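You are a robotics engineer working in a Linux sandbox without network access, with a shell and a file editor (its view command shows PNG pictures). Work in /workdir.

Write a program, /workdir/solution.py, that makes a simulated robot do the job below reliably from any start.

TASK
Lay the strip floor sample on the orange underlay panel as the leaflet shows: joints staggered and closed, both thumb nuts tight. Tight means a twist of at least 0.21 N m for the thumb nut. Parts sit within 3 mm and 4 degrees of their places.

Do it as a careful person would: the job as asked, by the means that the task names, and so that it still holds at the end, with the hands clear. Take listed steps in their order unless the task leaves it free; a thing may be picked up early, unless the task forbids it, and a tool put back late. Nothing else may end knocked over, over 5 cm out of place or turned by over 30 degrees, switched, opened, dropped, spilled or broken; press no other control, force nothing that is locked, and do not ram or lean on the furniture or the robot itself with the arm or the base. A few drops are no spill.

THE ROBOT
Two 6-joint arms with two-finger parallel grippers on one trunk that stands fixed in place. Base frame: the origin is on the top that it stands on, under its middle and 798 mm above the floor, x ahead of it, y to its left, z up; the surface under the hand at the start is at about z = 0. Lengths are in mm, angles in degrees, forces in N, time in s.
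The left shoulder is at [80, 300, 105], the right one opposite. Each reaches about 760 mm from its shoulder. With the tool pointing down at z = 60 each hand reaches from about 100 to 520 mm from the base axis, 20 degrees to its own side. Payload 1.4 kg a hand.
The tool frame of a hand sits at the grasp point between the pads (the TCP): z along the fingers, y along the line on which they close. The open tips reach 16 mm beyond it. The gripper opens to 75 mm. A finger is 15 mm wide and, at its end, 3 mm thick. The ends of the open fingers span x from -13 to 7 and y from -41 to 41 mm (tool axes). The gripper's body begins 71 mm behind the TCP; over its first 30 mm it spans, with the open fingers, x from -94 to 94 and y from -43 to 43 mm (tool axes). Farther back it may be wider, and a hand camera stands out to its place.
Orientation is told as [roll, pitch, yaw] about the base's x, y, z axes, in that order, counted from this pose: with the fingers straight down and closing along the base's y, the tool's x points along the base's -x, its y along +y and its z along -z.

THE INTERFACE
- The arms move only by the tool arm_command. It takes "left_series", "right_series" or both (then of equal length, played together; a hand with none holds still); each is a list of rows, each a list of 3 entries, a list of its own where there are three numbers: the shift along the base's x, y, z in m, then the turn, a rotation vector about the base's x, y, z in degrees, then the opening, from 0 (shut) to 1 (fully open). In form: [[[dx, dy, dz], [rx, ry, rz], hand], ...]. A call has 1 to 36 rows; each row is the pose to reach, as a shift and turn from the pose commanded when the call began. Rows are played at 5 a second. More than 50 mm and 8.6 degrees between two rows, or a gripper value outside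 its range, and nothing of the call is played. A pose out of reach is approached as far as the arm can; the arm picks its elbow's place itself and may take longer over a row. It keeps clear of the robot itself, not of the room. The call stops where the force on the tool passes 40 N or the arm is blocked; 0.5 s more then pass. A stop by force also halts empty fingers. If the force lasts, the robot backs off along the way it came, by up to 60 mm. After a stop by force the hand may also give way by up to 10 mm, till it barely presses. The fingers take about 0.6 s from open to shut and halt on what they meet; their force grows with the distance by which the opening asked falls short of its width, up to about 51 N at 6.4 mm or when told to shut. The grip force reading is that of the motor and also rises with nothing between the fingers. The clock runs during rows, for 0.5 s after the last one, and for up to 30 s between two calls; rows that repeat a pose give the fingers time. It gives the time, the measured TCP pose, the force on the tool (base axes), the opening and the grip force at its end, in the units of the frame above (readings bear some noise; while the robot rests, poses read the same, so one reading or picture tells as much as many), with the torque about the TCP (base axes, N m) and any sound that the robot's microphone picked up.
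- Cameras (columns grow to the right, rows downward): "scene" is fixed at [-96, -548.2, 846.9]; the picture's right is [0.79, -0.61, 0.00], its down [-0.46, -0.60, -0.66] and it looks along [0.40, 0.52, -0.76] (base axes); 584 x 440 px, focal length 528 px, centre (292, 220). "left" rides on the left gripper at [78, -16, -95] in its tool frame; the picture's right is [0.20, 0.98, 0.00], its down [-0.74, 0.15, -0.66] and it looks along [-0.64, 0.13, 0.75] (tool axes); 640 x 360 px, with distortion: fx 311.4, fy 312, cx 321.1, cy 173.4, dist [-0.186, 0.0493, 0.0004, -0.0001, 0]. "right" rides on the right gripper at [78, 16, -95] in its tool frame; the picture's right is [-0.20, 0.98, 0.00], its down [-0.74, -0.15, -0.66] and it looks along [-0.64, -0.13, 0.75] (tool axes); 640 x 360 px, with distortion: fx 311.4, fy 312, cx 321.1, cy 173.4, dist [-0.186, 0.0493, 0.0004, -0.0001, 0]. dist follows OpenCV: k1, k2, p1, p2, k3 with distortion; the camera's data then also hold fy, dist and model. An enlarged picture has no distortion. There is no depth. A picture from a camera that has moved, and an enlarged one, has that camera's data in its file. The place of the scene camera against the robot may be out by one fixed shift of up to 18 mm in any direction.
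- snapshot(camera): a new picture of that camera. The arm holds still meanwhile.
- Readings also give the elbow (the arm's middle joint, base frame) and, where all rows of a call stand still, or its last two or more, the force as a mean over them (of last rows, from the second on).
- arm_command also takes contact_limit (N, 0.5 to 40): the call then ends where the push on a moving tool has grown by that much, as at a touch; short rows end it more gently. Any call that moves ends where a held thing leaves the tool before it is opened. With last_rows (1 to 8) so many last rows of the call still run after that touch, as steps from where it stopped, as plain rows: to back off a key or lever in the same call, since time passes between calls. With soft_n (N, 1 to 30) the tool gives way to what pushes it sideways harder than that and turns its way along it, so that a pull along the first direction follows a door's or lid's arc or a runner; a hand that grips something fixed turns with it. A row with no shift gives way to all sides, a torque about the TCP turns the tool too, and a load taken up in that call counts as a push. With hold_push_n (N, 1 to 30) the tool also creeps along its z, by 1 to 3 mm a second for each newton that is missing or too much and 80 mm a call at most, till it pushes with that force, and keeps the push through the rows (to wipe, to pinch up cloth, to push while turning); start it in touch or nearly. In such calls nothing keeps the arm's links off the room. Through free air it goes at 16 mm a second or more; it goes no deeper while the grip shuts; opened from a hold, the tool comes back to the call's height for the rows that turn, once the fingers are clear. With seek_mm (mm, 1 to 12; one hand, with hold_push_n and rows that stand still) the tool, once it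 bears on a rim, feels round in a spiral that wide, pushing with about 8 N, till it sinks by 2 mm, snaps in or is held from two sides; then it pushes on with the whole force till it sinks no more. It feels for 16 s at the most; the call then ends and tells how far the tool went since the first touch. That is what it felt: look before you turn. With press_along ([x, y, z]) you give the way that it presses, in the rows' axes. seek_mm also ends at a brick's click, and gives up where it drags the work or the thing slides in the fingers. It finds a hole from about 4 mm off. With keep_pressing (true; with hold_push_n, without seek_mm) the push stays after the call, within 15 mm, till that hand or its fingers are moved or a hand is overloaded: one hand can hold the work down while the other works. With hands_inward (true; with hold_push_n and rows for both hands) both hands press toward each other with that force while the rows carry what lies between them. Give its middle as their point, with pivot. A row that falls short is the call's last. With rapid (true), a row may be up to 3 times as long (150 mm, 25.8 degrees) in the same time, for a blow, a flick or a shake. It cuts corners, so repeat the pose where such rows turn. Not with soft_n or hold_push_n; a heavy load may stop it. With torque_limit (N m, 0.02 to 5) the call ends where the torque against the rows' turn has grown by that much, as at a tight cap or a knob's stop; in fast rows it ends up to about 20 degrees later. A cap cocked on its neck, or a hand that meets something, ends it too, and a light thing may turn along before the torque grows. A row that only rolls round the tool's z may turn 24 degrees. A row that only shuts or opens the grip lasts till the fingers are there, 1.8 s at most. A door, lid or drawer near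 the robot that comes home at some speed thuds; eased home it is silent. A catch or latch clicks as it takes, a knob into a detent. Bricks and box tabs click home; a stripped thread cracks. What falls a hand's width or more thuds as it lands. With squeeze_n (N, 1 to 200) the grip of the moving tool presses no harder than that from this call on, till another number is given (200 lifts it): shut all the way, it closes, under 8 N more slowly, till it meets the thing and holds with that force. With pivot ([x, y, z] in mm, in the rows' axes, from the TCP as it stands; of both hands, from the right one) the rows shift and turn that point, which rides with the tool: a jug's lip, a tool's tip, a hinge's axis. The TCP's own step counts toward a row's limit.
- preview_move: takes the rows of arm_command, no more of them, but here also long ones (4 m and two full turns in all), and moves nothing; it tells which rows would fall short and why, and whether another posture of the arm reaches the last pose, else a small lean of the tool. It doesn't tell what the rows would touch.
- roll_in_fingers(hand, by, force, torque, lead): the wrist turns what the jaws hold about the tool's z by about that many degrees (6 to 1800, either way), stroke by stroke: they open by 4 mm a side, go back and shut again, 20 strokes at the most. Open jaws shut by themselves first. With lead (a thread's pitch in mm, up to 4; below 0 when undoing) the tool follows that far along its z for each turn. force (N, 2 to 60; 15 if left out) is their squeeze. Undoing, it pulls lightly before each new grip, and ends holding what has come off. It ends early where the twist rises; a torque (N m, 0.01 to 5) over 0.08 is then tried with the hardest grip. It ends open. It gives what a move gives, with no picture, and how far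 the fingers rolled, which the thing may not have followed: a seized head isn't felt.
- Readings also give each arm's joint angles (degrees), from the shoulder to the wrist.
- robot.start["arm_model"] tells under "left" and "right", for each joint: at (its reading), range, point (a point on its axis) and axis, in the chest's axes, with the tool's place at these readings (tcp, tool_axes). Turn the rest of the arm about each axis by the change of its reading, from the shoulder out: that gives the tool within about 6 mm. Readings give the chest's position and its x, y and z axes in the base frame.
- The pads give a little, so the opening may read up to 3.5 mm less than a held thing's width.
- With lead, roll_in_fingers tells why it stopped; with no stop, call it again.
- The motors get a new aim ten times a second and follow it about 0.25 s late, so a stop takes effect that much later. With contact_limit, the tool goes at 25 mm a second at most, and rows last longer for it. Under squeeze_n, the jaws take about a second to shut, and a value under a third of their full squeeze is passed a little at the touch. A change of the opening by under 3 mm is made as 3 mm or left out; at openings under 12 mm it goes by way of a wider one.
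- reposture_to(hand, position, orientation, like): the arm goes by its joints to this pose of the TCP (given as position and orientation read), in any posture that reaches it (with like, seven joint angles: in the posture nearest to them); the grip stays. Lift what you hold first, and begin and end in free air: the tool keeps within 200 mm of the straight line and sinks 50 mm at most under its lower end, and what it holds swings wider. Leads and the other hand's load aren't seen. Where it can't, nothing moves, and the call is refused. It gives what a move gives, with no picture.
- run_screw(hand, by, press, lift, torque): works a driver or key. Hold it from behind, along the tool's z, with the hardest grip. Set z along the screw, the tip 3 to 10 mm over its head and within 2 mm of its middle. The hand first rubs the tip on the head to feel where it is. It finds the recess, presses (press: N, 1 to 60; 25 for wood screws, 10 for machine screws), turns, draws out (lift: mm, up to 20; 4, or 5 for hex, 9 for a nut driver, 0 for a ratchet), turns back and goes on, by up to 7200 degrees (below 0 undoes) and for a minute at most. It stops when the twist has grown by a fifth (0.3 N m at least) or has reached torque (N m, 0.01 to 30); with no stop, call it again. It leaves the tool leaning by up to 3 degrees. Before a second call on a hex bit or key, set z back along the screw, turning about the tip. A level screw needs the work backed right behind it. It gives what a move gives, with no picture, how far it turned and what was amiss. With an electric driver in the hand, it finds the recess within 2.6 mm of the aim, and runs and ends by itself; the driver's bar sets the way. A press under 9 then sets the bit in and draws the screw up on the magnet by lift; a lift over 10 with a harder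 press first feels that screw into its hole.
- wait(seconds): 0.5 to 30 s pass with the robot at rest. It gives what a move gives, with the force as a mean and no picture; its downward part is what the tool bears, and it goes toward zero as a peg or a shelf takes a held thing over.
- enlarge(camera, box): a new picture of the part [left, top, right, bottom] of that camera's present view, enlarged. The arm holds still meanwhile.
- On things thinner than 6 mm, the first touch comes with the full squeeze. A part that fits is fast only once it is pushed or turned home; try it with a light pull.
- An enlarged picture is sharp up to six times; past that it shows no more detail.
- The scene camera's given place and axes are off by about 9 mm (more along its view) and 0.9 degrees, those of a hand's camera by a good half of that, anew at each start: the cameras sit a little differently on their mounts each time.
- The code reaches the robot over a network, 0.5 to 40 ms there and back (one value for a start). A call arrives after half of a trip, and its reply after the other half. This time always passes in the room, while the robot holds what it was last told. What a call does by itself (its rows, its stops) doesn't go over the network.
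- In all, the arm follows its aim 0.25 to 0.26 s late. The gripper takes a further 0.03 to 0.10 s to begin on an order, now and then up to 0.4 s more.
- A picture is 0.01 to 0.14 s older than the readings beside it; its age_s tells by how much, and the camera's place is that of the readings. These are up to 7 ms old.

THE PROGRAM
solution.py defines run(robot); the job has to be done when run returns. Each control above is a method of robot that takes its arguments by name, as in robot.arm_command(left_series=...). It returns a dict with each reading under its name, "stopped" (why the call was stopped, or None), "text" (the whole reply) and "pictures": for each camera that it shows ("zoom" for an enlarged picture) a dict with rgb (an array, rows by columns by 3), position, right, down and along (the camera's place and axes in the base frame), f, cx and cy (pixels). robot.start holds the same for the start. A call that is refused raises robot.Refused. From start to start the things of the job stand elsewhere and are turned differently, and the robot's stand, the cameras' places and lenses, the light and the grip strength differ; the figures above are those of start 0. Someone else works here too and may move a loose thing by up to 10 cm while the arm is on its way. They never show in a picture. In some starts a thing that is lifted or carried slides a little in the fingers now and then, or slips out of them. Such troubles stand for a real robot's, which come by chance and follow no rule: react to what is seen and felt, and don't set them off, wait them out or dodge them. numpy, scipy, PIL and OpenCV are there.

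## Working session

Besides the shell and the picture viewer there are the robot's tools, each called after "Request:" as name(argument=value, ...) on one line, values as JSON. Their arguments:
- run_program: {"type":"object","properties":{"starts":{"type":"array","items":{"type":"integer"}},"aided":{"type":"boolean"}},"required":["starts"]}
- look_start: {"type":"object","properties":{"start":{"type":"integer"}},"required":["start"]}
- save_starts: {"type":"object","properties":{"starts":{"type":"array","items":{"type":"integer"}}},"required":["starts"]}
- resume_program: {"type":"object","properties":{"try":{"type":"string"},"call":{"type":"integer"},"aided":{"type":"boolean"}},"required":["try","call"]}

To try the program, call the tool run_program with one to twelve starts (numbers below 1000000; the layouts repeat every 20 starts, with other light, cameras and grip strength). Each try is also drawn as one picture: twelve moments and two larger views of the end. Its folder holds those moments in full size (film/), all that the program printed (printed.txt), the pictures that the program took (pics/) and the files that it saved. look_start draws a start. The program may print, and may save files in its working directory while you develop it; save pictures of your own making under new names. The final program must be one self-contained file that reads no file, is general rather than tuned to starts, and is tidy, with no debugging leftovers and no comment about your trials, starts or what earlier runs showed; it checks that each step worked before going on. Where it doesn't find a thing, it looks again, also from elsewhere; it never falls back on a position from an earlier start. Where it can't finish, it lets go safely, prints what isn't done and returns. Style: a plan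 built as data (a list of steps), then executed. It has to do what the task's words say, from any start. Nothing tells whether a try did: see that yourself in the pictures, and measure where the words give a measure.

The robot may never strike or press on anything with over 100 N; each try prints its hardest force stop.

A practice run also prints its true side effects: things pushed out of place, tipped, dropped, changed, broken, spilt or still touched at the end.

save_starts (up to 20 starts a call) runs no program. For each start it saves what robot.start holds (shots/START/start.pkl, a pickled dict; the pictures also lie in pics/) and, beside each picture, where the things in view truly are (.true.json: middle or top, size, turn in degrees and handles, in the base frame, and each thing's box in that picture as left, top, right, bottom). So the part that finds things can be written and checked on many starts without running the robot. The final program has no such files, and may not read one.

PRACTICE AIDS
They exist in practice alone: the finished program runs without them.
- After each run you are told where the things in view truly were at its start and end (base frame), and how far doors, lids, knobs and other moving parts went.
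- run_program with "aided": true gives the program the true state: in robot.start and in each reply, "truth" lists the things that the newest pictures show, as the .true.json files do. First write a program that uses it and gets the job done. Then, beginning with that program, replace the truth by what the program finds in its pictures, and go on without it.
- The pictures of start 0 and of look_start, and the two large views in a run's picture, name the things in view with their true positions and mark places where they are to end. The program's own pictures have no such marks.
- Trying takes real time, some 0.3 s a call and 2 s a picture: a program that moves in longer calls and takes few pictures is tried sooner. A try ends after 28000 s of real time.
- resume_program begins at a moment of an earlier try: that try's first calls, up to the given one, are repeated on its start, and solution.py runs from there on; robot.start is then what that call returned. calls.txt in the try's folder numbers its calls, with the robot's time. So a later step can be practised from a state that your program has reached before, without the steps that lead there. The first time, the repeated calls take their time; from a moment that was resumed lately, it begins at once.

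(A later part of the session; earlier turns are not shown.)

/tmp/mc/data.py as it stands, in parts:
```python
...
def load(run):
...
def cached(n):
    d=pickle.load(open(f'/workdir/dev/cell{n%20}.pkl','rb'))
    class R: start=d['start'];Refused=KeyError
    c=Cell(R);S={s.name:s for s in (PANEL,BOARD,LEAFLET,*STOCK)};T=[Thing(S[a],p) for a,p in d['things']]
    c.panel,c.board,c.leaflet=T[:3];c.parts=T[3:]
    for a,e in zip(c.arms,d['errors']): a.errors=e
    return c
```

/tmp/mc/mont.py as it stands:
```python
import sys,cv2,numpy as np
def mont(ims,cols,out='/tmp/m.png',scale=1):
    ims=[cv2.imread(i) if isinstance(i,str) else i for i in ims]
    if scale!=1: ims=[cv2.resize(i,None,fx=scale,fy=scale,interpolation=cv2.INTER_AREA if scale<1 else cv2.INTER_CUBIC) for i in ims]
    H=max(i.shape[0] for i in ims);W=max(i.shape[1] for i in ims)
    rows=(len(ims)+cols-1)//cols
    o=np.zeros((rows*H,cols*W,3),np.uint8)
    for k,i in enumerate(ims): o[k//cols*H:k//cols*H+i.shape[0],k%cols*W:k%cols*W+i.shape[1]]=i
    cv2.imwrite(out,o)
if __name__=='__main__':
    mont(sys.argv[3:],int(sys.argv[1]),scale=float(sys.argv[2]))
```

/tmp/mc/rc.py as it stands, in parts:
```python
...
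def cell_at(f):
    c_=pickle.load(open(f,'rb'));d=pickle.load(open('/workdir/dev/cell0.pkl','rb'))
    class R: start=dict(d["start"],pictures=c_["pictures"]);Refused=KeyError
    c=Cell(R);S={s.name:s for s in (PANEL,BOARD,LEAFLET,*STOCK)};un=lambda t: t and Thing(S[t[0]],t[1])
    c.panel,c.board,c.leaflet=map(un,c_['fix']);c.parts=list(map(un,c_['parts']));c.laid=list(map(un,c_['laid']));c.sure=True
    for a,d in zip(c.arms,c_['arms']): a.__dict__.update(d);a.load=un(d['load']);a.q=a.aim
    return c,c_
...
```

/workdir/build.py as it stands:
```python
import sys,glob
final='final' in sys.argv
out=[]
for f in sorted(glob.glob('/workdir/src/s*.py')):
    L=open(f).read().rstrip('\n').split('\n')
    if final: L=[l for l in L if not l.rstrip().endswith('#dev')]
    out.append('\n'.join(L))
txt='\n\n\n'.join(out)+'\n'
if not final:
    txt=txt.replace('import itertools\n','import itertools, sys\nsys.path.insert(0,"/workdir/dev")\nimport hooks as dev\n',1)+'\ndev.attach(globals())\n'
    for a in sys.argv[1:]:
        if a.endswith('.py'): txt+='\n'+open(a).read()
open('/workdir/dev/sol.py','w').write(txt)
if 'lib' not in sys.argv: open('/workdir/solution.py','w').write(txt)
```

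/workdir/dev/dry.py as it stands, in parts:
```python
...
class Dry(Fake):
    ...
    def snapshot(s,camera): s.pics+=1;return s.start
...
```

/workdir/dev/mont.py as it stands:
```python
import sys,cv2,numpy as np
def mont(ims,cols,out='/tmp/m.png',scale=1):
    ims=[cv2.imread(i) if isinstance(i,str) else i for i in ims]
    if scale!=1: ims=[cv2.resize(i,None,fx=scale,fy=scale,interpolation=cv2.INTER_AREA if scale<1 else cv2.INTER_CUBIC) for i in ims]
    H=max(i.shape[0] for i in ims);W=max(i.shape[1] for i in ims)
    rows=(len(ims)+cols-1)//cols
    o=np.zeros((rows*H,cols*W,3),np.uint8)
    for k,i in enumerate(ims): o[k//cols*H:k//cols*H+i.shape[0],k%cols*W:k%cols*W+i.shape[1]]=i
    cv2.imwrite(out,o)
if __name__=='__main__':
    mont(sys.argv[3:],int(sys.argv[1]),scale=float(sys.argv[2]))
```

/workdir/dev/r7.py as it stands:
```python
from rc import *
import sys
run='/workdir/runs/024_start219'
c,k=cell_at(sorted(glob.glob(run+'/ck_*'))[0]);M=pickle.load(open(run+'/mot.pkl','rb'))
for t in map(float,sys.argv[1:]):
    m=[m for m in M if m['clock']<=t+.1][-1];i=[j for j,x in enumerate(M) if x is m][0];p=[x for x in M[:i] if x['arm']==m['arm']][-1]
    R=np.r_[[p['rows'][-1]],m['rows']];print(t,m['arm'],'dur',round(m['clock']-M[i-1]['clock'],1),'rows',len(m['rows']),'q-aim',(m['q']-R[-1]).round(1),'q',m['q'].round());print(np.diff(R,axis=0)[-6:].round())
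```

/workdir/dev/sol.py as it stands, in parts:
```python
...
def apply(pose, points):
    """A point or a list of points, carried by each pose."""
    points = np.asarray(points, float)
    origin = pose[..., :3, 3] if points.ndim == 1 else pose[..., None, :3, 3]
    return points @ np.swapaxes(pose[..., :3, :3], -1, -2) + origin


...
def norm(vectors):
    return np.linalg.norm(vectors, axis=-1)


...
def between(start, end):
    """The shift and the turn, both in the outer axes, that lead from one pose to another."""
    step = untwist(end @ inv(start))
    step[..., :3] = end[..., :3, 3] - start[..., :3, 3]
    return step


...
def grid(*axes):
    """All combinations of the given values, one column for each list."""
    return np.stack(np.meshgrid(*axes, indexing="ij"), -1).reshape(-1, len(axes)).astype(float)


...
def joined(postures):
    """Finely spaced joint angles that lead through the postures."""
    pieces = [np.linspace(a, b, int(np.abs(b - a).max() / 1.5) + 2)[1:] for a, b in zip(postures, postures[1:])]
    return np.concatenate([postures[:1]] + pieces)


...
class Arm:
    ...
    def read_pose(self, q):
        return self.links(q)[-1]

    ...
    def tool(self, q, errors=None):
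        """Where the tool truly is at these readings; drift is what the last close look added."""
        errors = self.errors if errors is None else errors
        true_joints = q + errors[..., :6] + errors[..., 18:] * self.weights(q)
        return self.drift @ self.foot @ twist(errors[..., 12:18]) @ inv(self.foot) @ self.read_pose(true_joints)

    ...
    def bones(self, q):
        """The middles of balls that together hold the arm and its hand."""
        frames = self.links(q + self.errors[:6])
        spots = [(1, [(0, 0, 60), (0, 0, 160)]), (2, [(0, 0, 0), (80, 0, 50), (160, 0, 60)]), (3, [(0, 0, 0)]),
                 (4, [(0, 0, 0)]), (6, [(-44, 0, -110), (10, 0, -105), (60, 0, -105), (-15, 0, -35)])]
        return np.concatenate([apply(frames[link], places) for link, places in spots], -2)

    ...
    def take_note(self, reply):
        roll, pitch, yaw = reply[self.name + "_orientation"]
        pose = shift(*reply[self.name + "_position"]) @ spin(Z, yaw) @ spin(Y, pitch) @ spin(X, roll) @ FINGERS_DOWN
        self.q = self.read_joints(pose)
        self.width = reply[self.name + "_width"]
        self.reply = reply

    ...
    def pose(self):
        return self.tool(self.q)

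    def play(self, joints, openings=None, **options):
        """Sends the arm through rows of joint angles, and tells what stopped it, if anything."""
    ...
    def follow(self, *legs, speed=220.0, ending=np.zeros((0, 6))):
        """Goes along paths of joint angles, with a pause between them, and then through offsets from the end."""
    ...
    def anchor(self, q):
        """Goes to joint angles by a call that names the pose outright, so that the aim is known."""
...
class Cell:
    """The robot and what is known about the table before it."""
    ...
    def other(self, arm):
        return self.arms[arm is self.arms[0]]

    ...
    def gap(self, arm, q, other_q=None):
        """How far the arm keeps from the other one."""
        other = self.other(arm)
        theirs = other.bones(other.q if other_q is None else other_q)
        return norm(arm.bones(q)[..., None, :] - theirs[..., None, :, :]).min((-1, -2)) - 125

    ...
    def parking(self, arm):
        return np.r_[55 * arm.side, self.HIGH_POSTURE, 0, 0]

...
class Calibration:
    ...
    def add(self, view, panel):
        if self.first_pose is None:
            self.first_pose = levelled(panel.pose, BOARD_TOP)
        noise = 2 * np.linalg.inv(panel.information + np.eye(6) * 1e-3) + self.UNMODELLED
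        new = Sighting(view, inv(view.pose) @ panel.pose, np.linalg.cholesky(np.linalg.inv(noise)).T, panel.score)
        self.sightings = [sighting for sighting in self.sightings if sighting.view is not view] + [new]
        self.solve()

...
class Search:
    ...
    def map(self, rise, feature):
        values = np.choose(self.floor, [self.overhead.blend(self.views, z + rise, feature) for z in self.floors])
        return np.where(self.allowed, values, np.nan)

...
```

View /tmp/m.png

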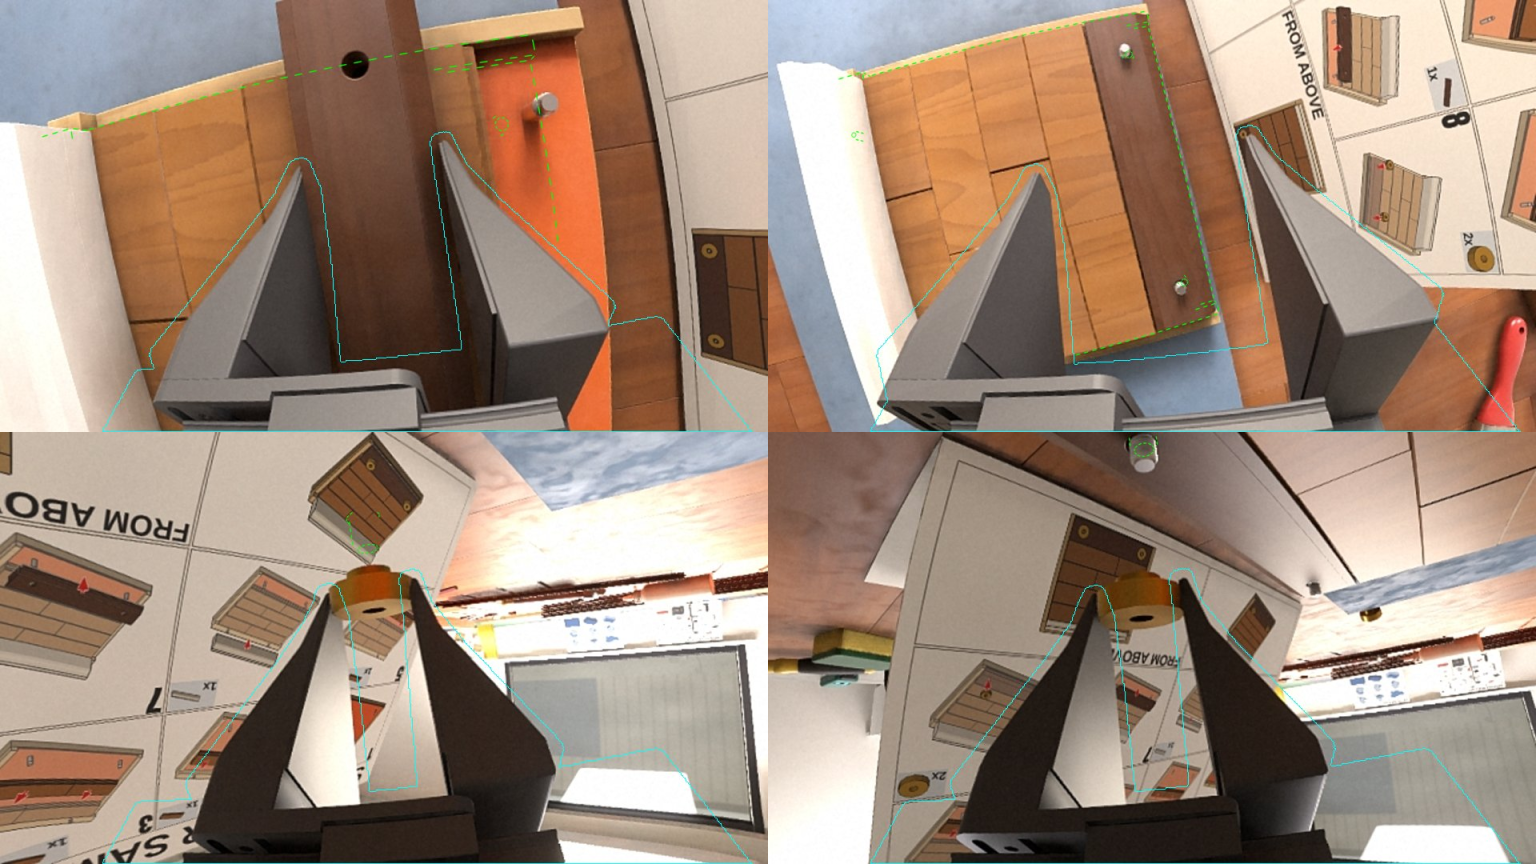

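```bash
cd /workdir; export OMP_NUM_THREADS=1 OPENBLAS_NUM_THREADS=1; cat >> dev/r7.py <<'E'
T={int(l.split()[0]):float(l.split()[1]) for l in open(run+'/calls.txt') if l.split()[0].isdigit()}
S=[int(l.split()[0]) for l in open(run+'/calls.txt') if 'snapshot' in l]
F=sorted((f for f in glob.glob(run+'/pics/*.json') if '/000_' not in f),key=lambda f:int(os.path.basename(f).split('_')[0]))
for t in map(float,sys.argv[1:]):
    for n,f in zip(S[-len(F):],F):
        if abs(T[n]-t)<.4: p=json.load(open(f));print(t,n,T[n],os.path.basename(f),p['position'],p['along'],p.get('age_s'))
E
sed -i 's/^import sys/import sys,os/' dev/r7.py; cd dev; python3 r7.py 1656.1 1221.3 1062.8 1148.9; dev/lg 219 2>/dev/null | head -0; ./lg 219 '   (glide|settle)|stroke|.*\] nut|TRUE|tighten' | sed -n '/STEP right thumb/,$p' | grep -E 'stud|TROUBLE' | cut -c1-110
```

```text
1656.1 right dur 4.2 rows 17 q-aim [ 0.2  3.3 -3.5  3.5 -0.1 -0.7] q [ 19.  60.  30.  64.  25. -35.]
[[ -0.   8. -11.  -1.  -2.   4.]
 [  0.   0.   0.   0.   0.   0.]
 [ -0.   7.  -7.   6.   0.   0.]
 [ -0.   4.  -1.   1.   0.   0.]
 [  0.   0.   0.   0.   0.   0.]
 [  0.   0.   0.   0.   0.   0.]]
1221.3 right dur 3.5 rows 14 q-aim [-0.1 -0.1 -2.   0.7 -0.2 -0.3] q [  1.  54.  35.  75.  30. -55.]
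[[ 4.  2. -4.  4.  2. -4.]
 [ 4.  2. -4.  4.  2. -4.]
 [ 0.  0.  0.  0.  0.  0.]
 [ 0. -3. 10. -6. -0.  0.]
 [ 0.  0.  0.  0.  0.  0.]
 [ 0.  0.  0.  0.  0.  0.]]
1062.8 right dur 2.3 rows 8 q-aim [-0.1 -0.5  1.1 -0.2  0.6 -0.1] q [  9.  42.  70.  63.  35. 100.]
[[ 2. -8. 15. -7. -0.  2.]
 [ 2. -7. 12. -6. -0.  2.]
 [ 0.  0.  0.  0.  0.  0.]
 [ 0.  1.  6. -6. -0.  0.]
 [ 0.  0.  0.  0.  0.  0.]
 [ 0.  0.  0.  0.  0.  0.]]
1148.9 right dur 2.1 rows 7 q-aim [ 0.4 -0.3  1.6 -1.1 -0.4  0.7] q [-1. 41. 46. 81. 36. 92.]
[[ 0.  0.  0.  0.  0.  0.]
 [-2. -6.  3.  0.  0. -1.]
 [-2. -6.  3.  0.  0. -1.]
 [-2. -6.  3.  0.  0. -1.]
 [ 0.  0.  0.  0.  0.  0.]
 [ 0.  0.  0.  0.  0.  0.]]
1656.1 847 1656.1 910_right.json [507.6, -162.8, 97.9] [0.5599, 0.7876, -0.2571] 0.04
1221.3 624 1221.4 681_right.json [509.0, -333.9, 130.3] [0.5729, 0.7702, -0.2802] 0.038
1062.8 531 1062.8 586_right.json [521.1, -85.9, 200.9] [-0.1565, -0.0925, -0.9833] 0.034
1148.9 582 1148.9 638_right.json [529.4, -170.5, 326.3] [0.0536, -0.0737, -0.9959] 0.024
[142] stud stud s0.44 e[0.43 0.39] n31 [0.72 2.02 0.11 0. -0. 0. ] t 1656.1
TROUBLE right thumb nut the stud isn't where it was
TROUBLE right thumb nut the thumb nut slipped out of the fingers
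[146] stud stud s0.47 e[0.33 0.28] n31 [-0.87 1.59 0.06 0. 0. 0. ] t 1757.2
[148] stud stud s0.44 e[0.33 0.28] n31 [0.83 1.15 -0.04 -0. 0. -0. ] t 1793.3
TROUBLE right thumb nut the stud isn't where it was
[150] stud stud s0.00 e[0.] n0 [-0. -0. 0. 0. 0. 0.] t 1844.4
TROUBLE right thumb nut the stud isn't where it was
[152] stud stud s0.00 e[0.] n0 [0. 0. 0. 0. 0. 0.] t 1895.4
TROUBLE right thumb nut the stud isn't where it was
TROUBLE right thumb nut the thumb nut slipped out of the fingers
TROUBLE right thumb nut no thumb nut is to be found
TROUBLE right thumb nut no thumb nut is to be found
```

```bash
cd /workdir; export OMP_NUM_THREADS=1 OPENBLAS_NUM_THREADS=1; cat > dev/r8.py <<'E'
from rc import *
import sys
run='/workdir/runs/024_start219'
c,k=cell_at(sorted(glob.glob(run+'/ck_*'))[0]);M=pickle.load(open(run+'/mot.pkl','rb'))
for t in map(float,sys.argv[1:]):
    i=[j for j,m in enumerate(M) if m['clock']<=t+.1][-1];print(t)
    for j in range(i-2,i+2):
        m=M[j];a=c.arms[m['arm']=='right'];print('  ',m['arm'],m['clock'],'extra',round(m['clock']-M[j-1]['clock']-.5-.2*len(m['rows']),1),'min q3',m['rows'][:,2].min().round(),'q',m['q'].round(),'q-aim',(m['q']-m['rows'][-1]).round(1),between(a.read_pose(m['rows'][-1]),a.read_pose(m['q'])).round(1),m['force'])
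E
cd dev; python3 r8.py 1062.8 1148.9 1656.1 1757.2 1793.3 1844.4| sed -E 's/ +/ /g'; python3 - <<'E'
import pickle
d=pickle.load(open('/workdir/dev/cell0.pkl','rb'))['start']
print([(j['at'],j['range']) for j in d['arm_model']['right']['joints']] if 'joints' in d['arm_model']['right'] else d['arm_model']['right'])
E
```

```text
1062.8
 right 1059.3 extra 0.4 min q3 39.0 q [ 5. 58. 42. 78. 35. 96.] q-aim [-0.1 -1. -0.4 0.9 0.1 0.2] [-0.6 -1.1 10.3 0.1 -0.4 -0.3] [-5.2, 0.2, 1.0]
 right 1060.5 extra 0.1 min q3 37.0 q [ 5. 59. 38. 82. 35. 96.] q-aim [ 0.1 0.6 0.3 -0. -0. 0. ] [-1. 0.3 -6.7 -0.1 0.9 0. ] [3.0, 0.3, -2.4]
 right 1062.8 extra 0.2 min q3 36.0 q [ 9. 42. 70. 63. 35. 100.] q-aim [-0.1 -0.5 1.1 -0.2 0.6 -0.1] [-3.3 -0.4 0.5 0.5 0.4 0. ] [-5.2, -1.5, -1.1]
 right 1063.7 extra 0.0 min q3 65.0 q [ 9. 43. 65. 69. 35. 100.] q-aim [-0. 1.1 0. -0. -0.2 -0. ] [ 0.1 -0.5 -9. -0.4 1. -0. ] [0.7, 0.2, -1.0]
1148.9
 right 1146.1 extra -0.0 min q3 42.0 q [ 5. 58. 41. 77. 35. 95.] q-aim [-0.1 1. -1.5 0.7 0.1 -0.1] [ 1.7 -0.3 -1.4 0.1 0.2 0. ] [4.3, 0.6, 0.9]
 right 1146.8 extra 0.0 min q3 41.0 q [ 5. 58. 41. 77. 35. 95.] q-aim [-0.1 0.1 0.1 -0.2 0. 0. ] [ 0.7 -0.8 -1.4 0. -0. -0.1] [1.1, 0.1, 0.5]
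 right 1148.9 extra 0.2 min q3 35.0 q [-1. 41. 46. 81. 36. 92.] q-aim [ 0.4 -0.3 1.6 -1.1 -0.4 0.7] [ 0.1 2.8 -5.5 -0.2 0.6 -0.2] [-3.1, 0.2, -2.4]
 right 1149.9 extra 0.1 min q3 41.0 q [-1. 41. 41. 83. 36. 92.] q-aim [ 0.2 0.2 0.6 -0.4 -0.1 0.1] [ 0.3 1.8 -4.8 -0. 0.6 0.1] [0.4, -0.5, 0.0]
1656.1
 right 1650.8 extra 0.2 min q3 141.0 q [ 22. -10. 141. 35. 38. -61.] q-aim [-0. -0. -0.1 0.3 0.1 -0.4] [ 0.1 -0. 0.6 0.1 -0.1 0.3] [-0.1, -0.6, -0.3]
 right 1651.9 extra 0.0 min q3 138.0 q [ 22. -12. 138. 40. 38. -61.] q-aim [ 0.1 0.3 -0. 0.4 0.1 -0.5] [-1.6 -0.2 -1.2 -0.1 0.4 0.5] [0.6, 0.7, -0.9]
 right 1656.1 extra 0.3 min q3 34.0 q [ 19. 60. 30. 64. 25. -35.] q-aim [ 0.2 3.3 -3.5 3.5 -0.1 -0.7] [ -5.3 -0.6 -16.5 -1.3 2.7 0.7] [6.9, 1.6, 0.6]
 right 1657.5 extra 0.3 min q3 31.0 q [ 20. 56. 35. 61. 25. -36.] q-aim [ 0. -0.5 1.2 -0.7 0.1 -0.6] [-0.2 0.2 -0.9 -0.1 -0.4 0.5] [3.8, 0.3, -1.4]
1757.2
 right 1750.0 extra 0.3 min q3 88.0 q [ -4. 29. 88. 69. -10. 87.] q-aim [ 0. 0.1 -0. 0.1 -0.1 0.2] [-0.3 0. -0.3 -0.1 0.1 -0.1] [0.6, 0.9, 0.0]
 right 1751.1 extra -0.0 min q3 85.0 q [ -4. 29. 86. 72. -10. 86.] q-aim [ 0.1 0.3 1.1 -0.8 -0.1 0. ] [-2.5 0.5 -6.3 -0. 0.6 0.1] [-0.3, 0.0, -1.1]
 right 1757.2 extra 0.2 min q3 34.0 q [ 19. 57. 35. 60. 25. -33.] q-aim [-0.1 -0.1 0.6 -0.4 -0.2 0. ] [ 0.7 -1.4 -2.2 -0.2 0. -0.2] [3.4, 0.4, 1.5]
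 right 1759.1 extra 0.2 min q3 41.0 q [ 18. 43. 60. 49. 26. -35.] q-aim [ 0.3 -0.8 1.5 -0.1 -0.2 0.3] [-5.7 0.6 -2.1 -0.3 0.7 -0. ] [-5.5, -1.0, -1.2]
1793.3
 right 1788.7 extra 0.1 min q3 54.0 q [ 29. 47. 53. 53. -30. 34.] q-aim [-0. 0.6 -1.1 0.8 -0.2 -0.3] [ 0.7 -0.6 -0.1 -0.5 0.3 0.2] [-0.5, 0.1, -0.3]
 right 1789.4 extra 0.0 min q3 50.0 q [ 29. 48. 49. 57. -30. 33.] q-aim [-0.1 0.4 -0.7 0.5 -0. -0.5] [ 0.4 -0.7 0.1 -0.4 0.2 0.3] [-5.4, -3.7, -1.8]
 right 1793.3 extra 0.2 min q3 33.0 q [ 19. 56. 37. 58. 25. -33.] q-aim [ 0.2 -1.6 3.7 -2. -0.8 -0. ] [-2.3 -0.6 -3.1 -0.6 -0.2 -0.1] [4.0, -0.3, 0.3]
 right 1794.2 extra 0.0 min q3 38.0 q [ 19. 51. 44. 54. 24. -34.] q-aim [ 0.1 -1.2 4.2 -1.8 -0.5 -0.1] [ -4.8 -2.3 -11.1 -0.9 0.9 -0.1] [-1.7, -0.3, -1.9]
1844.4
 right 1836.7 extra 0.1 min q3 108.0 q [-38. -20. 113. 69. 37. 104.] q-aim [ 0.3 0.2 0.1 -0.3 -0.5 0.6] [ 0.9 -0.5 -2.1 -0. 0.5 -0.3] [0.8, -1.7, 0.7]
 right 1837.9 extra 0.1 min q3 108.0 q [-35. -18. 109. 69. 37. 105.] q-aim [ 0.5 -0.2 0.4 0. -1. 0.4] [-0.9 1. -3.6 -0.5 0.9 -0.1] [-0.5, 0.6, -1.2]
 right 1844.4 extra 0.4 min q3 27.0 q [ 19. 54. 37. 57. 25. -33.] q-aim [ 0. -2.2 1. -0.8 0.1 0.1] [ 0.6 0.9 16.9 0.8 -1.9 -0. ] [0.9, -0.5, -0.8]
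 right 1845.5 extra -0.0 min q3 37.0 q [ 19. 51. 40. 56. 25. -34.] q-aim [-0.2 -0. 1.3 -0.1 -0.1 -0.2] [-1.8 -2.9 -7. -0.5 0.9 -0.1] [-5.7, -1.9, -2.8]
{'at': [0.33, 26.37, 0.0, 73.36, 81.99, 89.8, 0.41], 'range': [[-148.0, 173.0], [-88.0, 118.0], [0.0, 0.0], [2.0, 175.0], [-88.0, 88.0], [2.0, 178.0], [-118.0, 118.0]], 'point': [[60.0, -300.0, -40.9], [80.0, -299.9, 0.0], [80.0, -299.9, 0.0], [197.2, -299.2, 236.6], [448.9, -297.7, 254.3], [486.1, -297.5, 179.2], [445.6, -297.6, 145.1]], 'axis': [[0.0, 0.0, 1.0], [-0.0058, 1.0, 0.0], [0.0, 0.0, 0.0], [-0.0058, 1.0, 0.0], [-0.0058, 1.0, 0.0], [-0.9995, -0.0058, 0.0298], [-0.0298, 0.0033, -0.9996]], 'slides': [False, False, False, False, False, False, False], 'tcp': [397.7, -297.1, 15.5], 'tool_axes': [[-0.9996, 0.0014, 0.0298], [0.0014, 1.0, 0.0032], [-0.0298, 0.0033, -0.9996]]}
```

```bash
cd /workdir; export OMP_NUM_THREADS=1 OPENBLAS_NUM_THREADS=1; cat > dev/x_osc.py <<'E'
def run(robot):
    cell=Cell(robot);a=cell.arms[1]
    a.follow(joined([a.q,np.r_[a.q[0],cell.HIGH_POSTURE,a.q[4:]]]));a.anchor(cell.parking(a))
    home=np.array([-25,0,110,45,25,-33.])
    def grey(): return cv2.cvtColor(np.ascontiguousarray(robot.snapshot(camera='right')['pictures']['right']['rgb'],np.uint8),cv2.COLOR_RGB2GRAY).astype(np.float32)[:150]
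    for q3,rate,pics in ((33,None,1),(33,40,0),(33,25,0),(33,15,0),(45,None,0),(45,25,0),(60,None,0)):
        goal=np.array([-25,42-(q3-33)*.3,q3,62,25,-33.])
        a.follow(joined([a.q,home]),ending=np.zeros((3,6)))
        if rate is None: a.follow(joined([home,goal]),ending=np.zeros((2,6)))
        else:
            n=int(np.abs(goal-home).max()/rate*5)+1;a.play(np.r_[np.linspace(home,goal,n+1)[1:],[goal]])
        print('q3',q3,'rate',rate,a.pose[:3,3].round());P=[]
        for i in range(7):
            print('  ',round(a.reply['clock'],1),(a.q-goal).round(1),between(a.read_pose(goal),a.read_pose(a.q))[:3].round(1),a.reply['right_wrist_force'])
            if pics: P.append(grey())
            a.take_note(robot.wait(seconds=0.5))
        if pics: print([np.round(cv2.phaseCorrelate(P[-1],p)[0],1).tolist() for p in P])
E
python3 build.py dev/x_osc.py; cd dev; python3 -c "
from data import *
c=cached(19);a=c.arms[1]
for q3 in (33,45,60): print(a.tool(np.array([-25,42-(q3-33)*.3,q3,62,25,-33.]))[:3,3])
print(a.tool(np.array([-25,0,110,45,25,-33.]))[:3,3])"
```

```text
[ 603.38 -467.4   245.2 ]
[ 580.08 -458.01  202.09]
[ 540.12 -441.95  150.66]
[ 409.08 -389.51  126.19]
```

Request:
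run_program(starts=[0], aided=true)

```text
start 0: the program ran to its end; ended at 92 s after 72 calls; force stops 0; side effects: none; picture: runs/025_start0/film.png
truly, at the start (base frame, mm): underlay panel middle [327.0, 56.0, 36.0], turned -89.0 degrees; long floor strip middle [186.0, 276.0, 18.0], turned -70.0 degrees; short floor strip middle [143.0, -49.0, 18.0], turned -64.0 degrees; short floor strip middle [293.0, -339.0, 16.0], turned -92.0 degrees; long floor strip middle [288.0, 291.0, 18.0], turned -90.0 degrees; long floor strip middle [370.0, 293.0, 18.0], turned -89.0 degrees; short floor strip middle [208.0, -180.0, 18.0], turned -100.0 degrees; short floor strip middle [408.0, -213.0, 18.0], turned -151.0 degrees; long floor strip middle [480.0, 312.0, 18.0], turned 0.0 degrees; skirting board middle [306.0, 404.0, 34.0], turned 1.0 degrees; threshold bar middle [494.0, -332.0, 15.0], turned 178.0 degrees; thumb nut middle [518.0, 395.0, 12.0], turned -25.0 degrees; thumb nut middle [517.0, -205.0, 16.0], turned -82.0 degrees; blue work board middle [328.0, 56.0, 5.0], turned -89.0 degrees; strip floor leaflet middle [676.0, 124.0, 133.0], turned -87.0 degrees; spirit level middle [630.0, -515.0, 26.0], turned 0.0 degrees
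truly, at the end (base frame, mm): underlay panel middle [327.0, 56.0, 36.0], turned -89.0 degrees; long floor strip middle [186.0, 276.0, 18.0], turned -70.0 degrees; short floor strip middle [143.0, -49.0, 18.0], turned -64.0 degrees; short floor strip middle [293.0, -339.0, 16.0], turned -92.0 degrees; long floor strip middle [288.0, 291.0, 18.0], turned -90.0 degrees; long floor strip middle [370.0, 293.0, 18.0], turned -89.0 degrees; short floor strip middle [208.0, -180.0, 18.0], turned -100.0 degrees; long floor strip middle [480.0, 312.0, 18.0], turned 0.0 degrees; skirting board middle [306.0, 404.0, 34.0], turned 1.0 degrees; threshold bar middle [494.0, -332.0, 15.0], turned 178.0 degrees; thumb nut middle [518.0, 395.0, 12.0], turned -25.0 degrees; thumb nut middle [517.0, -205.0, 16.0], turned -82.0 degrees; spirit level middle [630.0, -515.0, 26.0], turned 0.0 degrees; blue work board middle [328.0, 56.0, 5.0], turned -89.0 degrees; strip floor leaflet middle [676.0, 124.0, 133.0], turned -87.0 degrees; paint brush middle [840.0, -340.0, 8.0], turned -115.0 degrees
.1 -0.9  1.4 -0.7 -0.2 -0.1] [-1.   0.8  1.6] [-0.3, 0.6, -0.3]
   38.2 [ 0.1 -0.9  1.4 -0.7 -0.2 -0.1] [-1.   0.8  1.6] [-0.7, 0.2, -0.9]
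   39.2 [ 0.1 -0.9  1.4 -0.7 -0.2 -0.1] [-1.   0.8  1.6] [-1.4, -0.2, -0.2]
   40.3 [ 0.1 -0.9  1.4 -0.7 -0.2 -0.1] [-1.   0.8  1.6] [0.0, 1.2, -1.0]
q3 33 rate 15 [ 574. -489.  235.]
   49.6 [-0.   0.  -0.4  0.3 -0.   0.1] [-0.6 -0.3  1.4] [-0.4, 1.0, -1.4]
   50.6 [-0.   0.  -0.4  0.3 -0.   0.1] [-0.6 -0.3  1.4] [-1.0, 1.2, -0.7]
   51.6 [-0.1  0.1 -0.4  0.3 -0.   0.1] [-0.6 -0.4  1.4] [-0.7, 0.7, -0.9]
   52.6 [-0.1  0.1 -0.4  0.3 -0.   0.1] [-0.6 -0.4  1.4] [-1.3, 1.2, -0.5]
   53.7 [-0.1  0.1 -0.4  0.3 -0.   0.1] [-0.6 -0.4  1.4] [-2.2, 0.9, -1.1]
   54.7 [-0.1  0.1 -0.4  0.3 -0.   0.1] [-0.6 -0.4  1.4] [-0.6, 0.7, -0.3]
   55.7 [-0.1  0.1 -0.4  0.3 -0.   0.1] [-0.6 -0.4  1.4] [-0.6, 0.1, -0.5]
q3 45 rate None [ 551. -476.  196.]
   61.0 [ 0.1 -0.  -0.5  0.3  0.   0. ] [0.2 0.7 2.5] [-1.3, 0.3, -1.0]
   62.1 [ 0.1  0.  -0.6  0.3  0.   0. ] [0.2 0.7 2.6] [-1.4, 0.5, -1.5]
   63.1 [ 0.1  0.  -0.6  0.3  0.   0. ] [0.2 0.7 2.6] [-1.6, 1.5, -1.4]
   64.1 [ 0.1  0.  -0.6  0.4  0.  -0. ] [0.2 0.6 2.6] [-1.1, 0.2, -1.1]
   65.2 [ 0.1  0.1 -0.7  0.4  0.  -0. ] [0.3 0.6 2.6] [-0.3, 0.4, -1.2]
   66.2 [ 0.1  0.1 -0.7  0.4  0.  -0. ] [0.3 0.6 2.6] [-1.5, 0.2, -0.2]
   67.2 [ 0.1  0.1 -0.7  0.4  0.  -0. ] [0.3 0.6 2.7] [-0.9, -0.4, -1.3]
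q3 45 rate 25 [ 551. -476.  193.]
   73.9 [ 0.1 -0.7  1.3 -0.9 -0.   0. ] [-0.2  1.3 -0.4] [0.9, -0.5, 0.6]
   74.9 [ 0.1 -0.5  1.1 -0.7 -0.1  0. ] [-0.2  1.3 -0.5] [0.0, -0.8, -0.2]
   76.0 [ 0.1 -0.5  1.1 -0.7 -0.1  0. ] [-0.2  1.3 -0.5] [-0.8, -0.2, 0.1]
   77.0 [ 0.1 -0.5  1.1 -0.7 -0.1  0. ] [-0.2  1.3 -0.5] [0.7, -0.6, 0.0]
   78.0 [ 0.1 -0.5  1.1 -0.7 -0.1  0. ] [-0.2  1.3 -0.5] [0.0, -0.7, -0.9]
   79.0 [ 0.1 -0.5  1.1 -0.7 -0.1  0. ] [-0.2  1.3 -0.5] [0.4, 0.2, 0.0]
   80.1 [ 0.1 -0.6  1.1 -0.7 -0.1  0. ] [-0.3  1.3 -0.5] [0.5, 1.0, 0.2]
q3 60 rate None [ 511. -460.  147.]
   85.0 [-0.2  0.1 -0.4  0.1  0.  -0.1] [ 0.1 -2.2  1.2] [-3.5, 1.2, -1.3]
   86.0 [-0.1  0.2 -0.6  0.3 -0.  -0.2] [ 0.4 -1.5  1.2] [-0.7, -0.2, -0.6]
   87.0 [-0.1  0.2 -0.6  0.3 -0.  -0.2] [ 0.4 -1.5  1.2] [-0.5, 0.2, 0.2]
   88.1 [-0.1  0.2 -0.6  0.3 -0.  -0.2] [ 0.4 -1.5  1.1] [-0.8, 0.2, 0.1]
   89.1 [-0.1  0.2 -0.6  0.3 -0.  -0.2] [ 0.4 -1.5  1.1] [0.2, 0.5, -0.2]
   90.1 [-0.1  0.2 -0.6  0.3 -0.  -0.2] [ 0.4 -1.5  1.1] [0.2, 0.4, -0.3]
   91.2 [-0.1  0.2 -0.6  0.3 -0.  -0.2] [ 0.4 -1.5  1.1] [-0.7, 0.9, -0.9]
```

```bash
cd /workdir; head -22 runs/025_start0/printed.txt
```

```text
q3 33 rate None [ 571. -488.  236.]
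   8.0 [-0.1 -1.9  3.  -1.3 -0.  -0.1] [-3.7  0.7  2.5] [-0.9, 0.8, -0.8]
   9.0 [-0.1 -1.9  2.9 -1.3 -0.  -0.1] [-3.7  0.6  2.5] [-1.8, 0.8, -0.9]
   10.1 [-0.1 -1.9  2.9 -1.3 -0.  -0.1] [-3.7  0.6  2.5] [-1.2, 0.8, -0.5]
   11.2 [-0.1 -1.9  2.9 -1.3 -0.  -0.1] [-3.7  0.6  2.5] [-1.0, -0.4, -0.1]
   12.2 [-0.1 -1.9  2.9 -1.3 -0.  -0.1] [-3.7  0.6  2.5] [-1.0, 0.7, -1.3]
   13.3 [-0.1 -1.9  2.8 -1.2 -0.  -0.1] [-3.6  0.6  2.5] [-1.9, 1.8, -0.7]
   14.4 [-0.1 -1.9  2.8 -1.2 -0.  -0.1] [-3.6  0.6  2.5] [-2.3, 0.1, -0.4]
[[-0.0, 0.1], [0.0, 0.1], [-0.0, 0.1], [0.0, 0.0], [0.0, 0.0], [0.0, 0.0], [-0.0, 0.0]]
q3 33 rate 40 [ 574. -490.  236.]
   20.6 [-0.2 -0.3  0.2 -0.3  0.2  0.1] [-0.7 -1.7  2.2] [3.9, -1.7, 3.0]
   21.6 [-0.1 -0.3  0.5 -0.5  0.1  0.1] [-0.1 -0.6  0.9] [0.6, -0.1, -0.1]
   22.7 [-0.1 -0.2  0.2 -0.2  0.   0.1] [-0.1 -0.5  0.8] [0.3, 0.0, 0.0]
   23.7 [-0.1 -0.2  0.2 -0.2  0.   0.1] [-0.1 -0.5  0.8] [0.1, -0.3, 0.3]
   24.7 [-0.1  0.1 -0.2  0.1  0.1  0. ] [ 0.  -0.5  0.8] [-0.6, -0.4, 0.0]
   25.8 [-0.1  0.1 -0.2  0.1  0.1  0. ] [ 0.  -0.5  0.8] [-0.2, 0.2, 0.6]
   26.8 [-0.1  0.  -0.2  0.   0.1  0. ] [ 0.  -0.5  0.7] [-0.8, 0.3, 0.0]
q3 33 rate 25 [ 574. -488.  235.]
   34.1 [ 0.1 -0.7  1.  -0.4 -0.2 -0.2] [-1.   0.9  1.3] [-2.8, 1.1, -2.9]
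   35.1 [ 0.1 -1.   1.5 -0.8 -0.2 -0.1] [-1.   0.8  1.5] [-1.2, 1.4, -0.3]
   36.1 [ 0.1 -0.9  1.4 -0.7 -0.2 -0.1] [-1.   0.8  1.6] [-1.3, 0.8, -0.8]
   37.2 [ 0.1 -0.9  1.4 -0.7 -0.2 -0.1] [-1.   0.8  1.6] [-0.3, 0.6, -0.3]
```

```bash
cd /workdir/runs/024_start219; python3 ../../dev/mont.py 2 0.7 n146_stud.jpg n148_stud.jpg n150_stud.jpg n152_stud.jpg n119_stud.jpg n142_stud.jpg; ls film
```

```text
00_0s.png
01_56s.png
02_107s.png
03_221s.png
04_342s.png
05_528s.png
06_763s.png
07_941s.png
08_1167s.png
09_1516s.png
10_1874s.png
11_2195s.png
```

View /tmp/m.png

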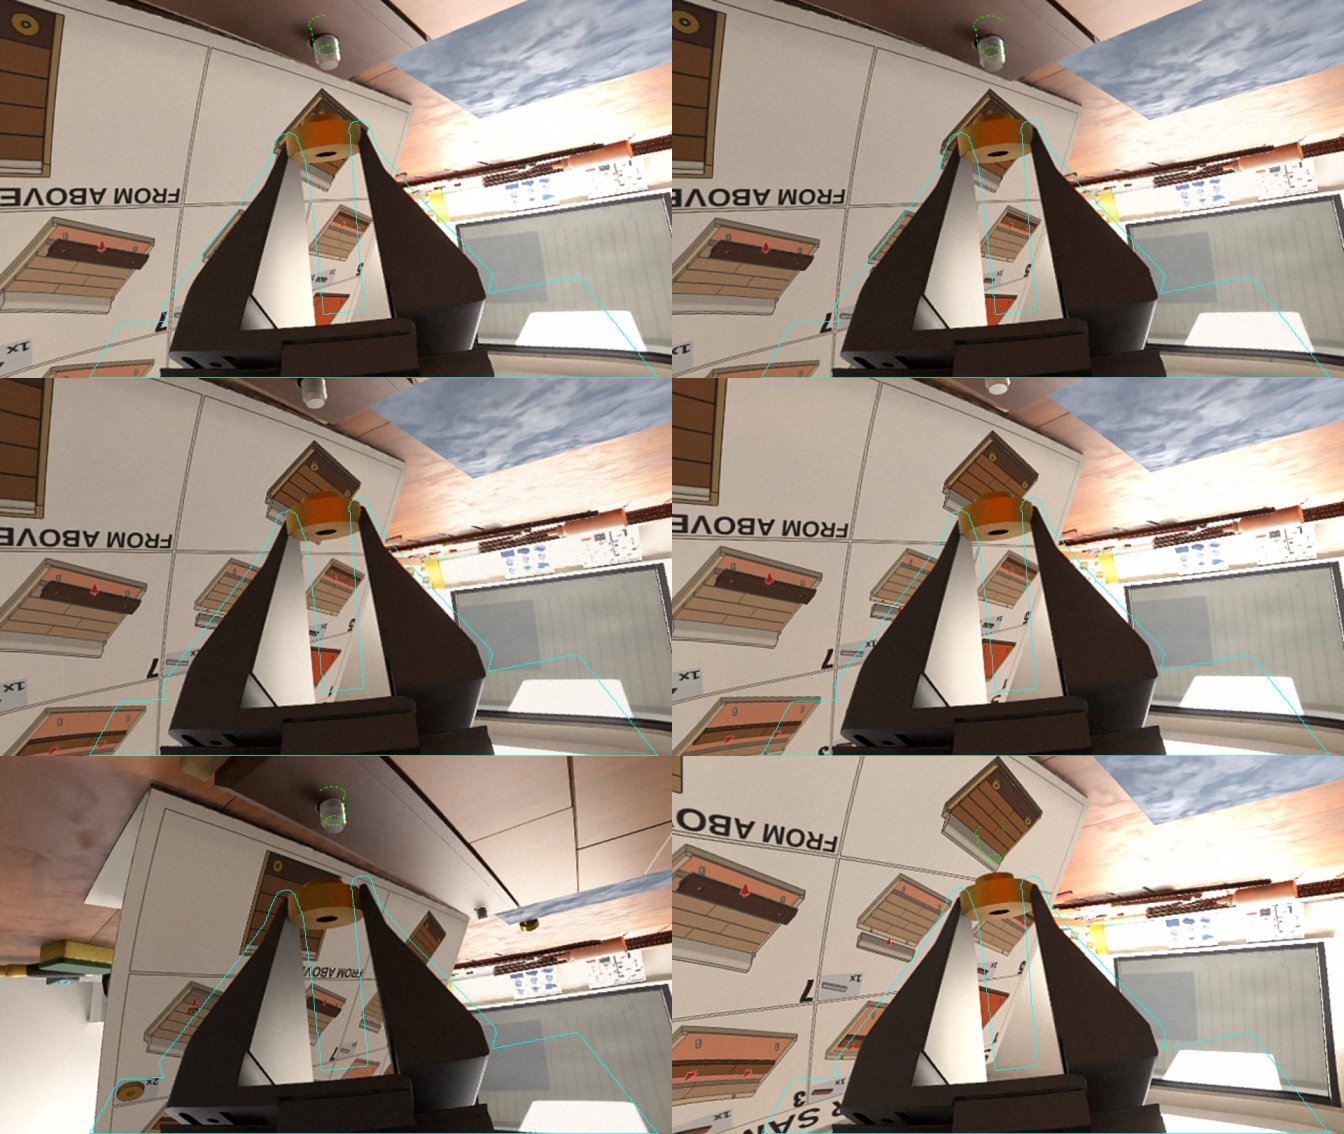

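```bash
cd /workdir; export OMP_NUM_THREADS=1 OPENBLAS_NUM_THREADS=1; python3 build.py; cat > dev/r9.py <<'E'
from rc import *
import sys
O=[]
for run in sorted(glob.glob('/workdir/runs/02[34]_*')):
    c,k=cell_at(sorted(glob.glob(run+'/ck_*'))[0])
    try: M=pickle.load(open(run+'/mot.pkl','rb'))
    except FileNotFoundError: continue
    last={a.name:c.parking(a) for a in c.arms}
    for m in M:
        a=c.arms[m['arm']=='right'];o=c.other(a);last[a.name]=m['q'];g=m['rows'][-1]
        if len(m['rows'])<2 or np.abs(m['rows'][-1]-m['rows'][-2]).max()>.2: continue
        T=a.tool(g);body=apply(T,grid((-94,-30,30,94),(-43,43),[-85]));B=a.bones(g)
        O.append((c.gap(a,g,last[o.name]),np.hypot(body[:,0]-60,body[:,1]+300*a.side).min(),np.hypot(body[:,0]-60,body[:,1]-300*a.side).min(),np.hypot(B[2:,0],B[2:,1]).min(),norm(between(a.read_pose(g),a.read_pose(m['q']))[:3]),int(run[-3:]),m['clock'],a.side,*g[:3],*T[:3,3]))
O=np.array(O);np.set_printoptions(precision=0,linewidth=200)
for col,nm in enumerate(('gap','other foot','own foot','trunk')):
    print(nm);seen=set();n=0
    for r in O[np.argsort(O[:,col])]:
        key=(r[5],r[6]//40)
        if key in seen: continue
        seen.add(key);print(' ',*r.round().astype(int));n+=1
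        if n>8: break
print('big');seen=set()
for r in O[O[:,4]>13]:
    key=(r[5],r[6]//40)
    if key not in seen: seen.add(key);print(' ',*r.round().astype(int))
E
cd dev; python3 r9.py
```

```text
gap
  4 172 426 215 4 219 34 1 -60 20 67 267 -179 269
  9 65 437 127 24 307 541 1 -79 46 60 191 -255 46
  12 67 428 124 20 307 614 1 -79 44 64 192 -246 46
  13 68 429 125 12 307 745 1 -79 44 64 193 -246 46
  13 69 429 126 15 307 679 1 -79 45 63 195 -246 42
  14 156 432 209 2 305 37 1 -60 20 67 249 -193 274
  14 69 429 126 31 307 680 1 -79 46 66 195 -246 23
  23 114 419 181 1 310 660 1 -66 48 53 208 -175 50
  24 121 411 146 5 304 131 -1 73 47 42 178 229 117
other foot
  9 65 437 127 24 307 541 1 -79 46 60 191 -255 46
  12 67 428 124 20 307 614 1 -79 44 64 192 -246 46
  13 68 429 125 12 307 745 1 -79 44 64 193 -246 46
  15 69 428 126 14 307 678 1 -79 45 59 195 -245 59
  14 69 429 126 31 307 680 1 -79 46 66 195 -246 23
  27 80 400 130 3 304 140 -1 77 47 52 197 210 63
  30 82 360 124 4 217 295 1 -80 56 30 162 -158 75
  23 94 427 177 1 310 654 1 -67 48 48 186 -173 78
  48 104 434 124 3 307 800 1 -80 26 82 202 -195 106
own foot
  435 519 33 266 1 303 715 1 22 -26 125 184 268 142
  453 550 69 306 1 301 606 -1 12 -2 127 203 -312 63
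  251 381 69 167 1 312 408 1 -71 1 128 178 197 60
  338 427 71 252 5 302 534 -1 43 -7 130 210 -228 65
  399 470 71 261 1 312 477 -1 20 -6 124 181 -196 88
  458 586 71 296 1 305 568 -1 -40 -7 130 193 -333 75
  291 406 72 216 2 307 821 -1 56 1 130 198 -218 47
  339 446 76 236 1 308 526 -1 51 -11 142 190 -254 32
  462 528 77 308 1 303 724 1 -6 -2 130 225 272 27
trunk
  62 108 411 119 3 217 385 1 -81 34 69 190 -155 83
  72 142 377 119 2 218 873 -1 82 34 60 190 120 118
  82 179 360 120 1 312 1125 -1 75 35 79 243 56 77
  147 216 274 121 1 308 888 -1 78 18 102 223 10 68
  68 144 388 122 2 219 1503 1 -80 37 68 246 -114 89
  22 96 436 123 1 307 674 1 -80 35 68 186 -227 101
  36 115 439 123 6 305 1180 1 -78 39 66 231 -244 101
  42 130 407 123 3 304 136 -1 77 21 91 191 205 127
  48 104 434 124 3 307 800 1 -80 26 82 202 -195 106
big
  108 187 404 171 14 216 890 1 -68 43 59 263 -191 76
  464 595 389 361 260 219 629 -1 7 39 64 489 -217 77
  328 384 188 262 38 219 1191 -1 40 1 118 261 -123 61
  487 688 411 394 13 219 1226 -1 -2 43 60 568 -236 81
  431 574 462 352 17 219 1656 -1 19 57 34 583 -30 94
  387 525 146 277 16 219 1689 -1 33 -28 107 310 -308 325
  431 577 462 351 17 219 1844 -1 19 56 36 585 -32 95
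  431 577 463 352 18 219 1895 -1 19 57 35 586 -31 95
  442 544 401 348 14 304 1162 1 -19 44 50 498 110 96
  9 65 437 127 24 307 541 1 -79 46 60 191 -255 46
  12 67 428 124 20 307 614 1 -79 44 64 192 -246 46
  15 69 428 126 14 307 678 1 -79 45 59 195 -245 59
  14 69 429 126 31 307 680 1 -79 46 66 195 -246 23
  13 68 429 126 35 307 746 1 -79 45 67 193 -246 27
```

```bash
cd /workdir; dev/lg 302 'TRUE' | sed -n '/STEP right thumb/,$p' | grep -B14 -A12 'slipped off' | cut -c1-150; echo; dev/lg 303 '   settle' | grep -B40 "doesn't go down" | grep -v glide | cut -c1-150
```

```text
 glide right [3.87 1.68 1.29 0.07 0.81 -0.73] [-0.2, -0.5, 0.4]
 settle right [0.92 0.66 1.04 -0.02 0.22 -0.2 ]
 settle right [0.43 -0.05 0.94 0.05 0.13 -0.14]
 settle right [0.75 0.48 -0.4 -0.14 0.05 -0.01]
 glide right [-0.66 -0.71 -0.63 -0.06 0.22 -0.1 ] [-0.1, -0.4, -0.5]
 glide right [0.45 -0.26 -0.01 0.04 -0.04 -0.05] [0.2, -0.4, -0.9]
 glide right [-2.09 0.16 -2.21 -0.04 0.47 -0.04] [0.0, 0.4, 0.9]
first turn 165.0 [20. -2. 120. 72. -31. 96.] [-1.2, -1.9, -1.6] [0.83 2.3 -1.97 0.93 0.28 -165.12]
 glide right [0.4 -0.31 5.76 0.23 -0.81 0.61] [-1.9, -1.3, -5.5]
 glide right [-0.12 -0.19 0.01 0.13 -0.67 0.2 ] [-1.6, -0.2, -1.6]
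 glide right [0.09 -0.52 -1.18 0.32 -0.6 0.03] [0.6, -0.7, -1.0]
strokes right 225 [-0.87 -0.5 21. -0. -0. -150. ]
[104] nut thumb nut s0.82 e[0.33 0.33] n51 [0.43 0.27 0.16 -0.04 0.02 -0. ] 48.2 t 1252.9
 glide right [3.29 3.89 -9.12 -0.19 1.24 -0.62] [-1.6, 0.1, 6.7]
TROUBLE right thumb nut the fingers slipped off the thumb nut
[105] refind panel s0.74 e[0.85 0.85] n994 [1.44 -3.56 -0.57 0.05 0.44 0.29] t 1306.4
strokes right 180 [0.04 0.03 21.64 -7.85 -2.1 -149.82]
[106] nut thumb nut s0.88 e[0.33 0.33] n54 [-0.12 1.02 1.06 -0.08 0.05 -0. ] 48.1 t 1309.8
 glide right [-0.49 -0.53 -0.39 0.15 -0.1 -0.06] [0.3, 0.2, 0.8]
stroke 0 179.4 [0.0, 0.04, 0.02] 28.3 None
 glide right [0.08 -0.58 0.71 0.07 -0.37 0.1 ] [0.6, -0.3, 0.0]
stroke 1 179.3 [0.17, -0.09, 0.07] 27.6 None
[107] nut thumb nut s0.89 e[0.33 0.33] n51 [-0.25 -0.33 0.09 -0.01 -0.01 -0. ] 47.0 t 1339.8
 glide right [0.05 1.09 0.67 0.02 -0.19 -0.07] [-0.7, 0.2, -0.4]
stroke 2 179.5 [-0.02, 0.1, 0.05] 27.0 None
 glide right [1.31 0.14 1.41 -0.07 -0.12 0.04] [-0.7, 0.3, -0.9]
stroke 3 179.4 [0.08, 0.12, 0.06] 26.9 None

STEP row 2, right strip
move long strip left 3.0 False [-8.9 -0. 19.61 18.82 -0. 179.01]
[23] inspect long strip s0.75 e[0.56 0.82] n237 [0.42 -0.68 -0.68 -0.19 0.52 -0.19] [0.8 0.8 0.65] t 323.9
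move long strip left 3.0 False [-8.9 -0. 19.61 18.82 -0. 179.01]
[24] last long strip s0.90 e[0.8 0.33] n67 [-1.43 0.55 -0.22 -0.13 -0.49 0.09] 0.69 t 327.1
width 49.3 57.3
sighting 0.69 [-25. 25. 40.]
[25] panel panel s0.85 e[0.75 0.42] n118 [-0.64 -0.42 0.54 -0.1 0.17 -0.12] t 340.8
[26] held long strip s0.68 e[0.56 0.33] n47 [-0.13 -0.15 0.26 -0.25 -0.04 0.17] t 340.8
lean 0.0
[27] held long strip s0.73 e[0.64 0.33] n48 [0.08 0.04 0.25 -0.3 -0.53 -0.04] t 356.1
down at [-1.18 -0.6 6.47 -0.89 -0.52 0.07]
sighting 0.69 [-25. 25. 40.]
[28] panel panel s0.87 e[0.73 0.31] n106 [1.26 -1.12 -0.17 0.02 -0.06 0.29] t 359.4
[29] held long strip s0.64 e[0.51 0.33] n48 [-0.12 -0.01 0.01 0.39 -0. 0.06] t 359.4
[30] held long strip s0.70 e[0.63 0.33] n49 [0.24 -0.07 0.37 -0.39 -1.42 -0.05] t 374.7
down at [-2.24 -0.49 5.52 -1.06 -1.17 0.09]
sighting 0.7 [-25. 25. 40.]
[31] panel panel s0.87 e[0.72 0.32] n109 [0.24 0.01 -0.12 -0.03 0.01 0.04] t 378.0
[32] held long strip s0.64 e[0.53 0.33] n49 [-0.21 0. 0.02 0.46 -0.17 0.06] t 378.0
[33] held long strip s0.68 e[0.52 0.33] n48 [0.66 -0.15 0.44 -0.83 -2.06 -0.08] t 393.3
down at [-1.11 -0.9 4.47 -1.2 -2.16 0.2 ]
sighting 0.72 [25. 25. 25.]
[34] panel panel s0.81 e[0.85 0.68] n166 [-1.91 1.05 0.2 0.15 0.05 -0.19] t 396.6
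[35] held long strip s0.68 e[0.63 0.33] n48 [-0.07 0.2 0.36 0.54 -0.07 -0.02] t 396.6
TROUBLE row 2, right strip the long strip doesn't go down between its neighbours
```

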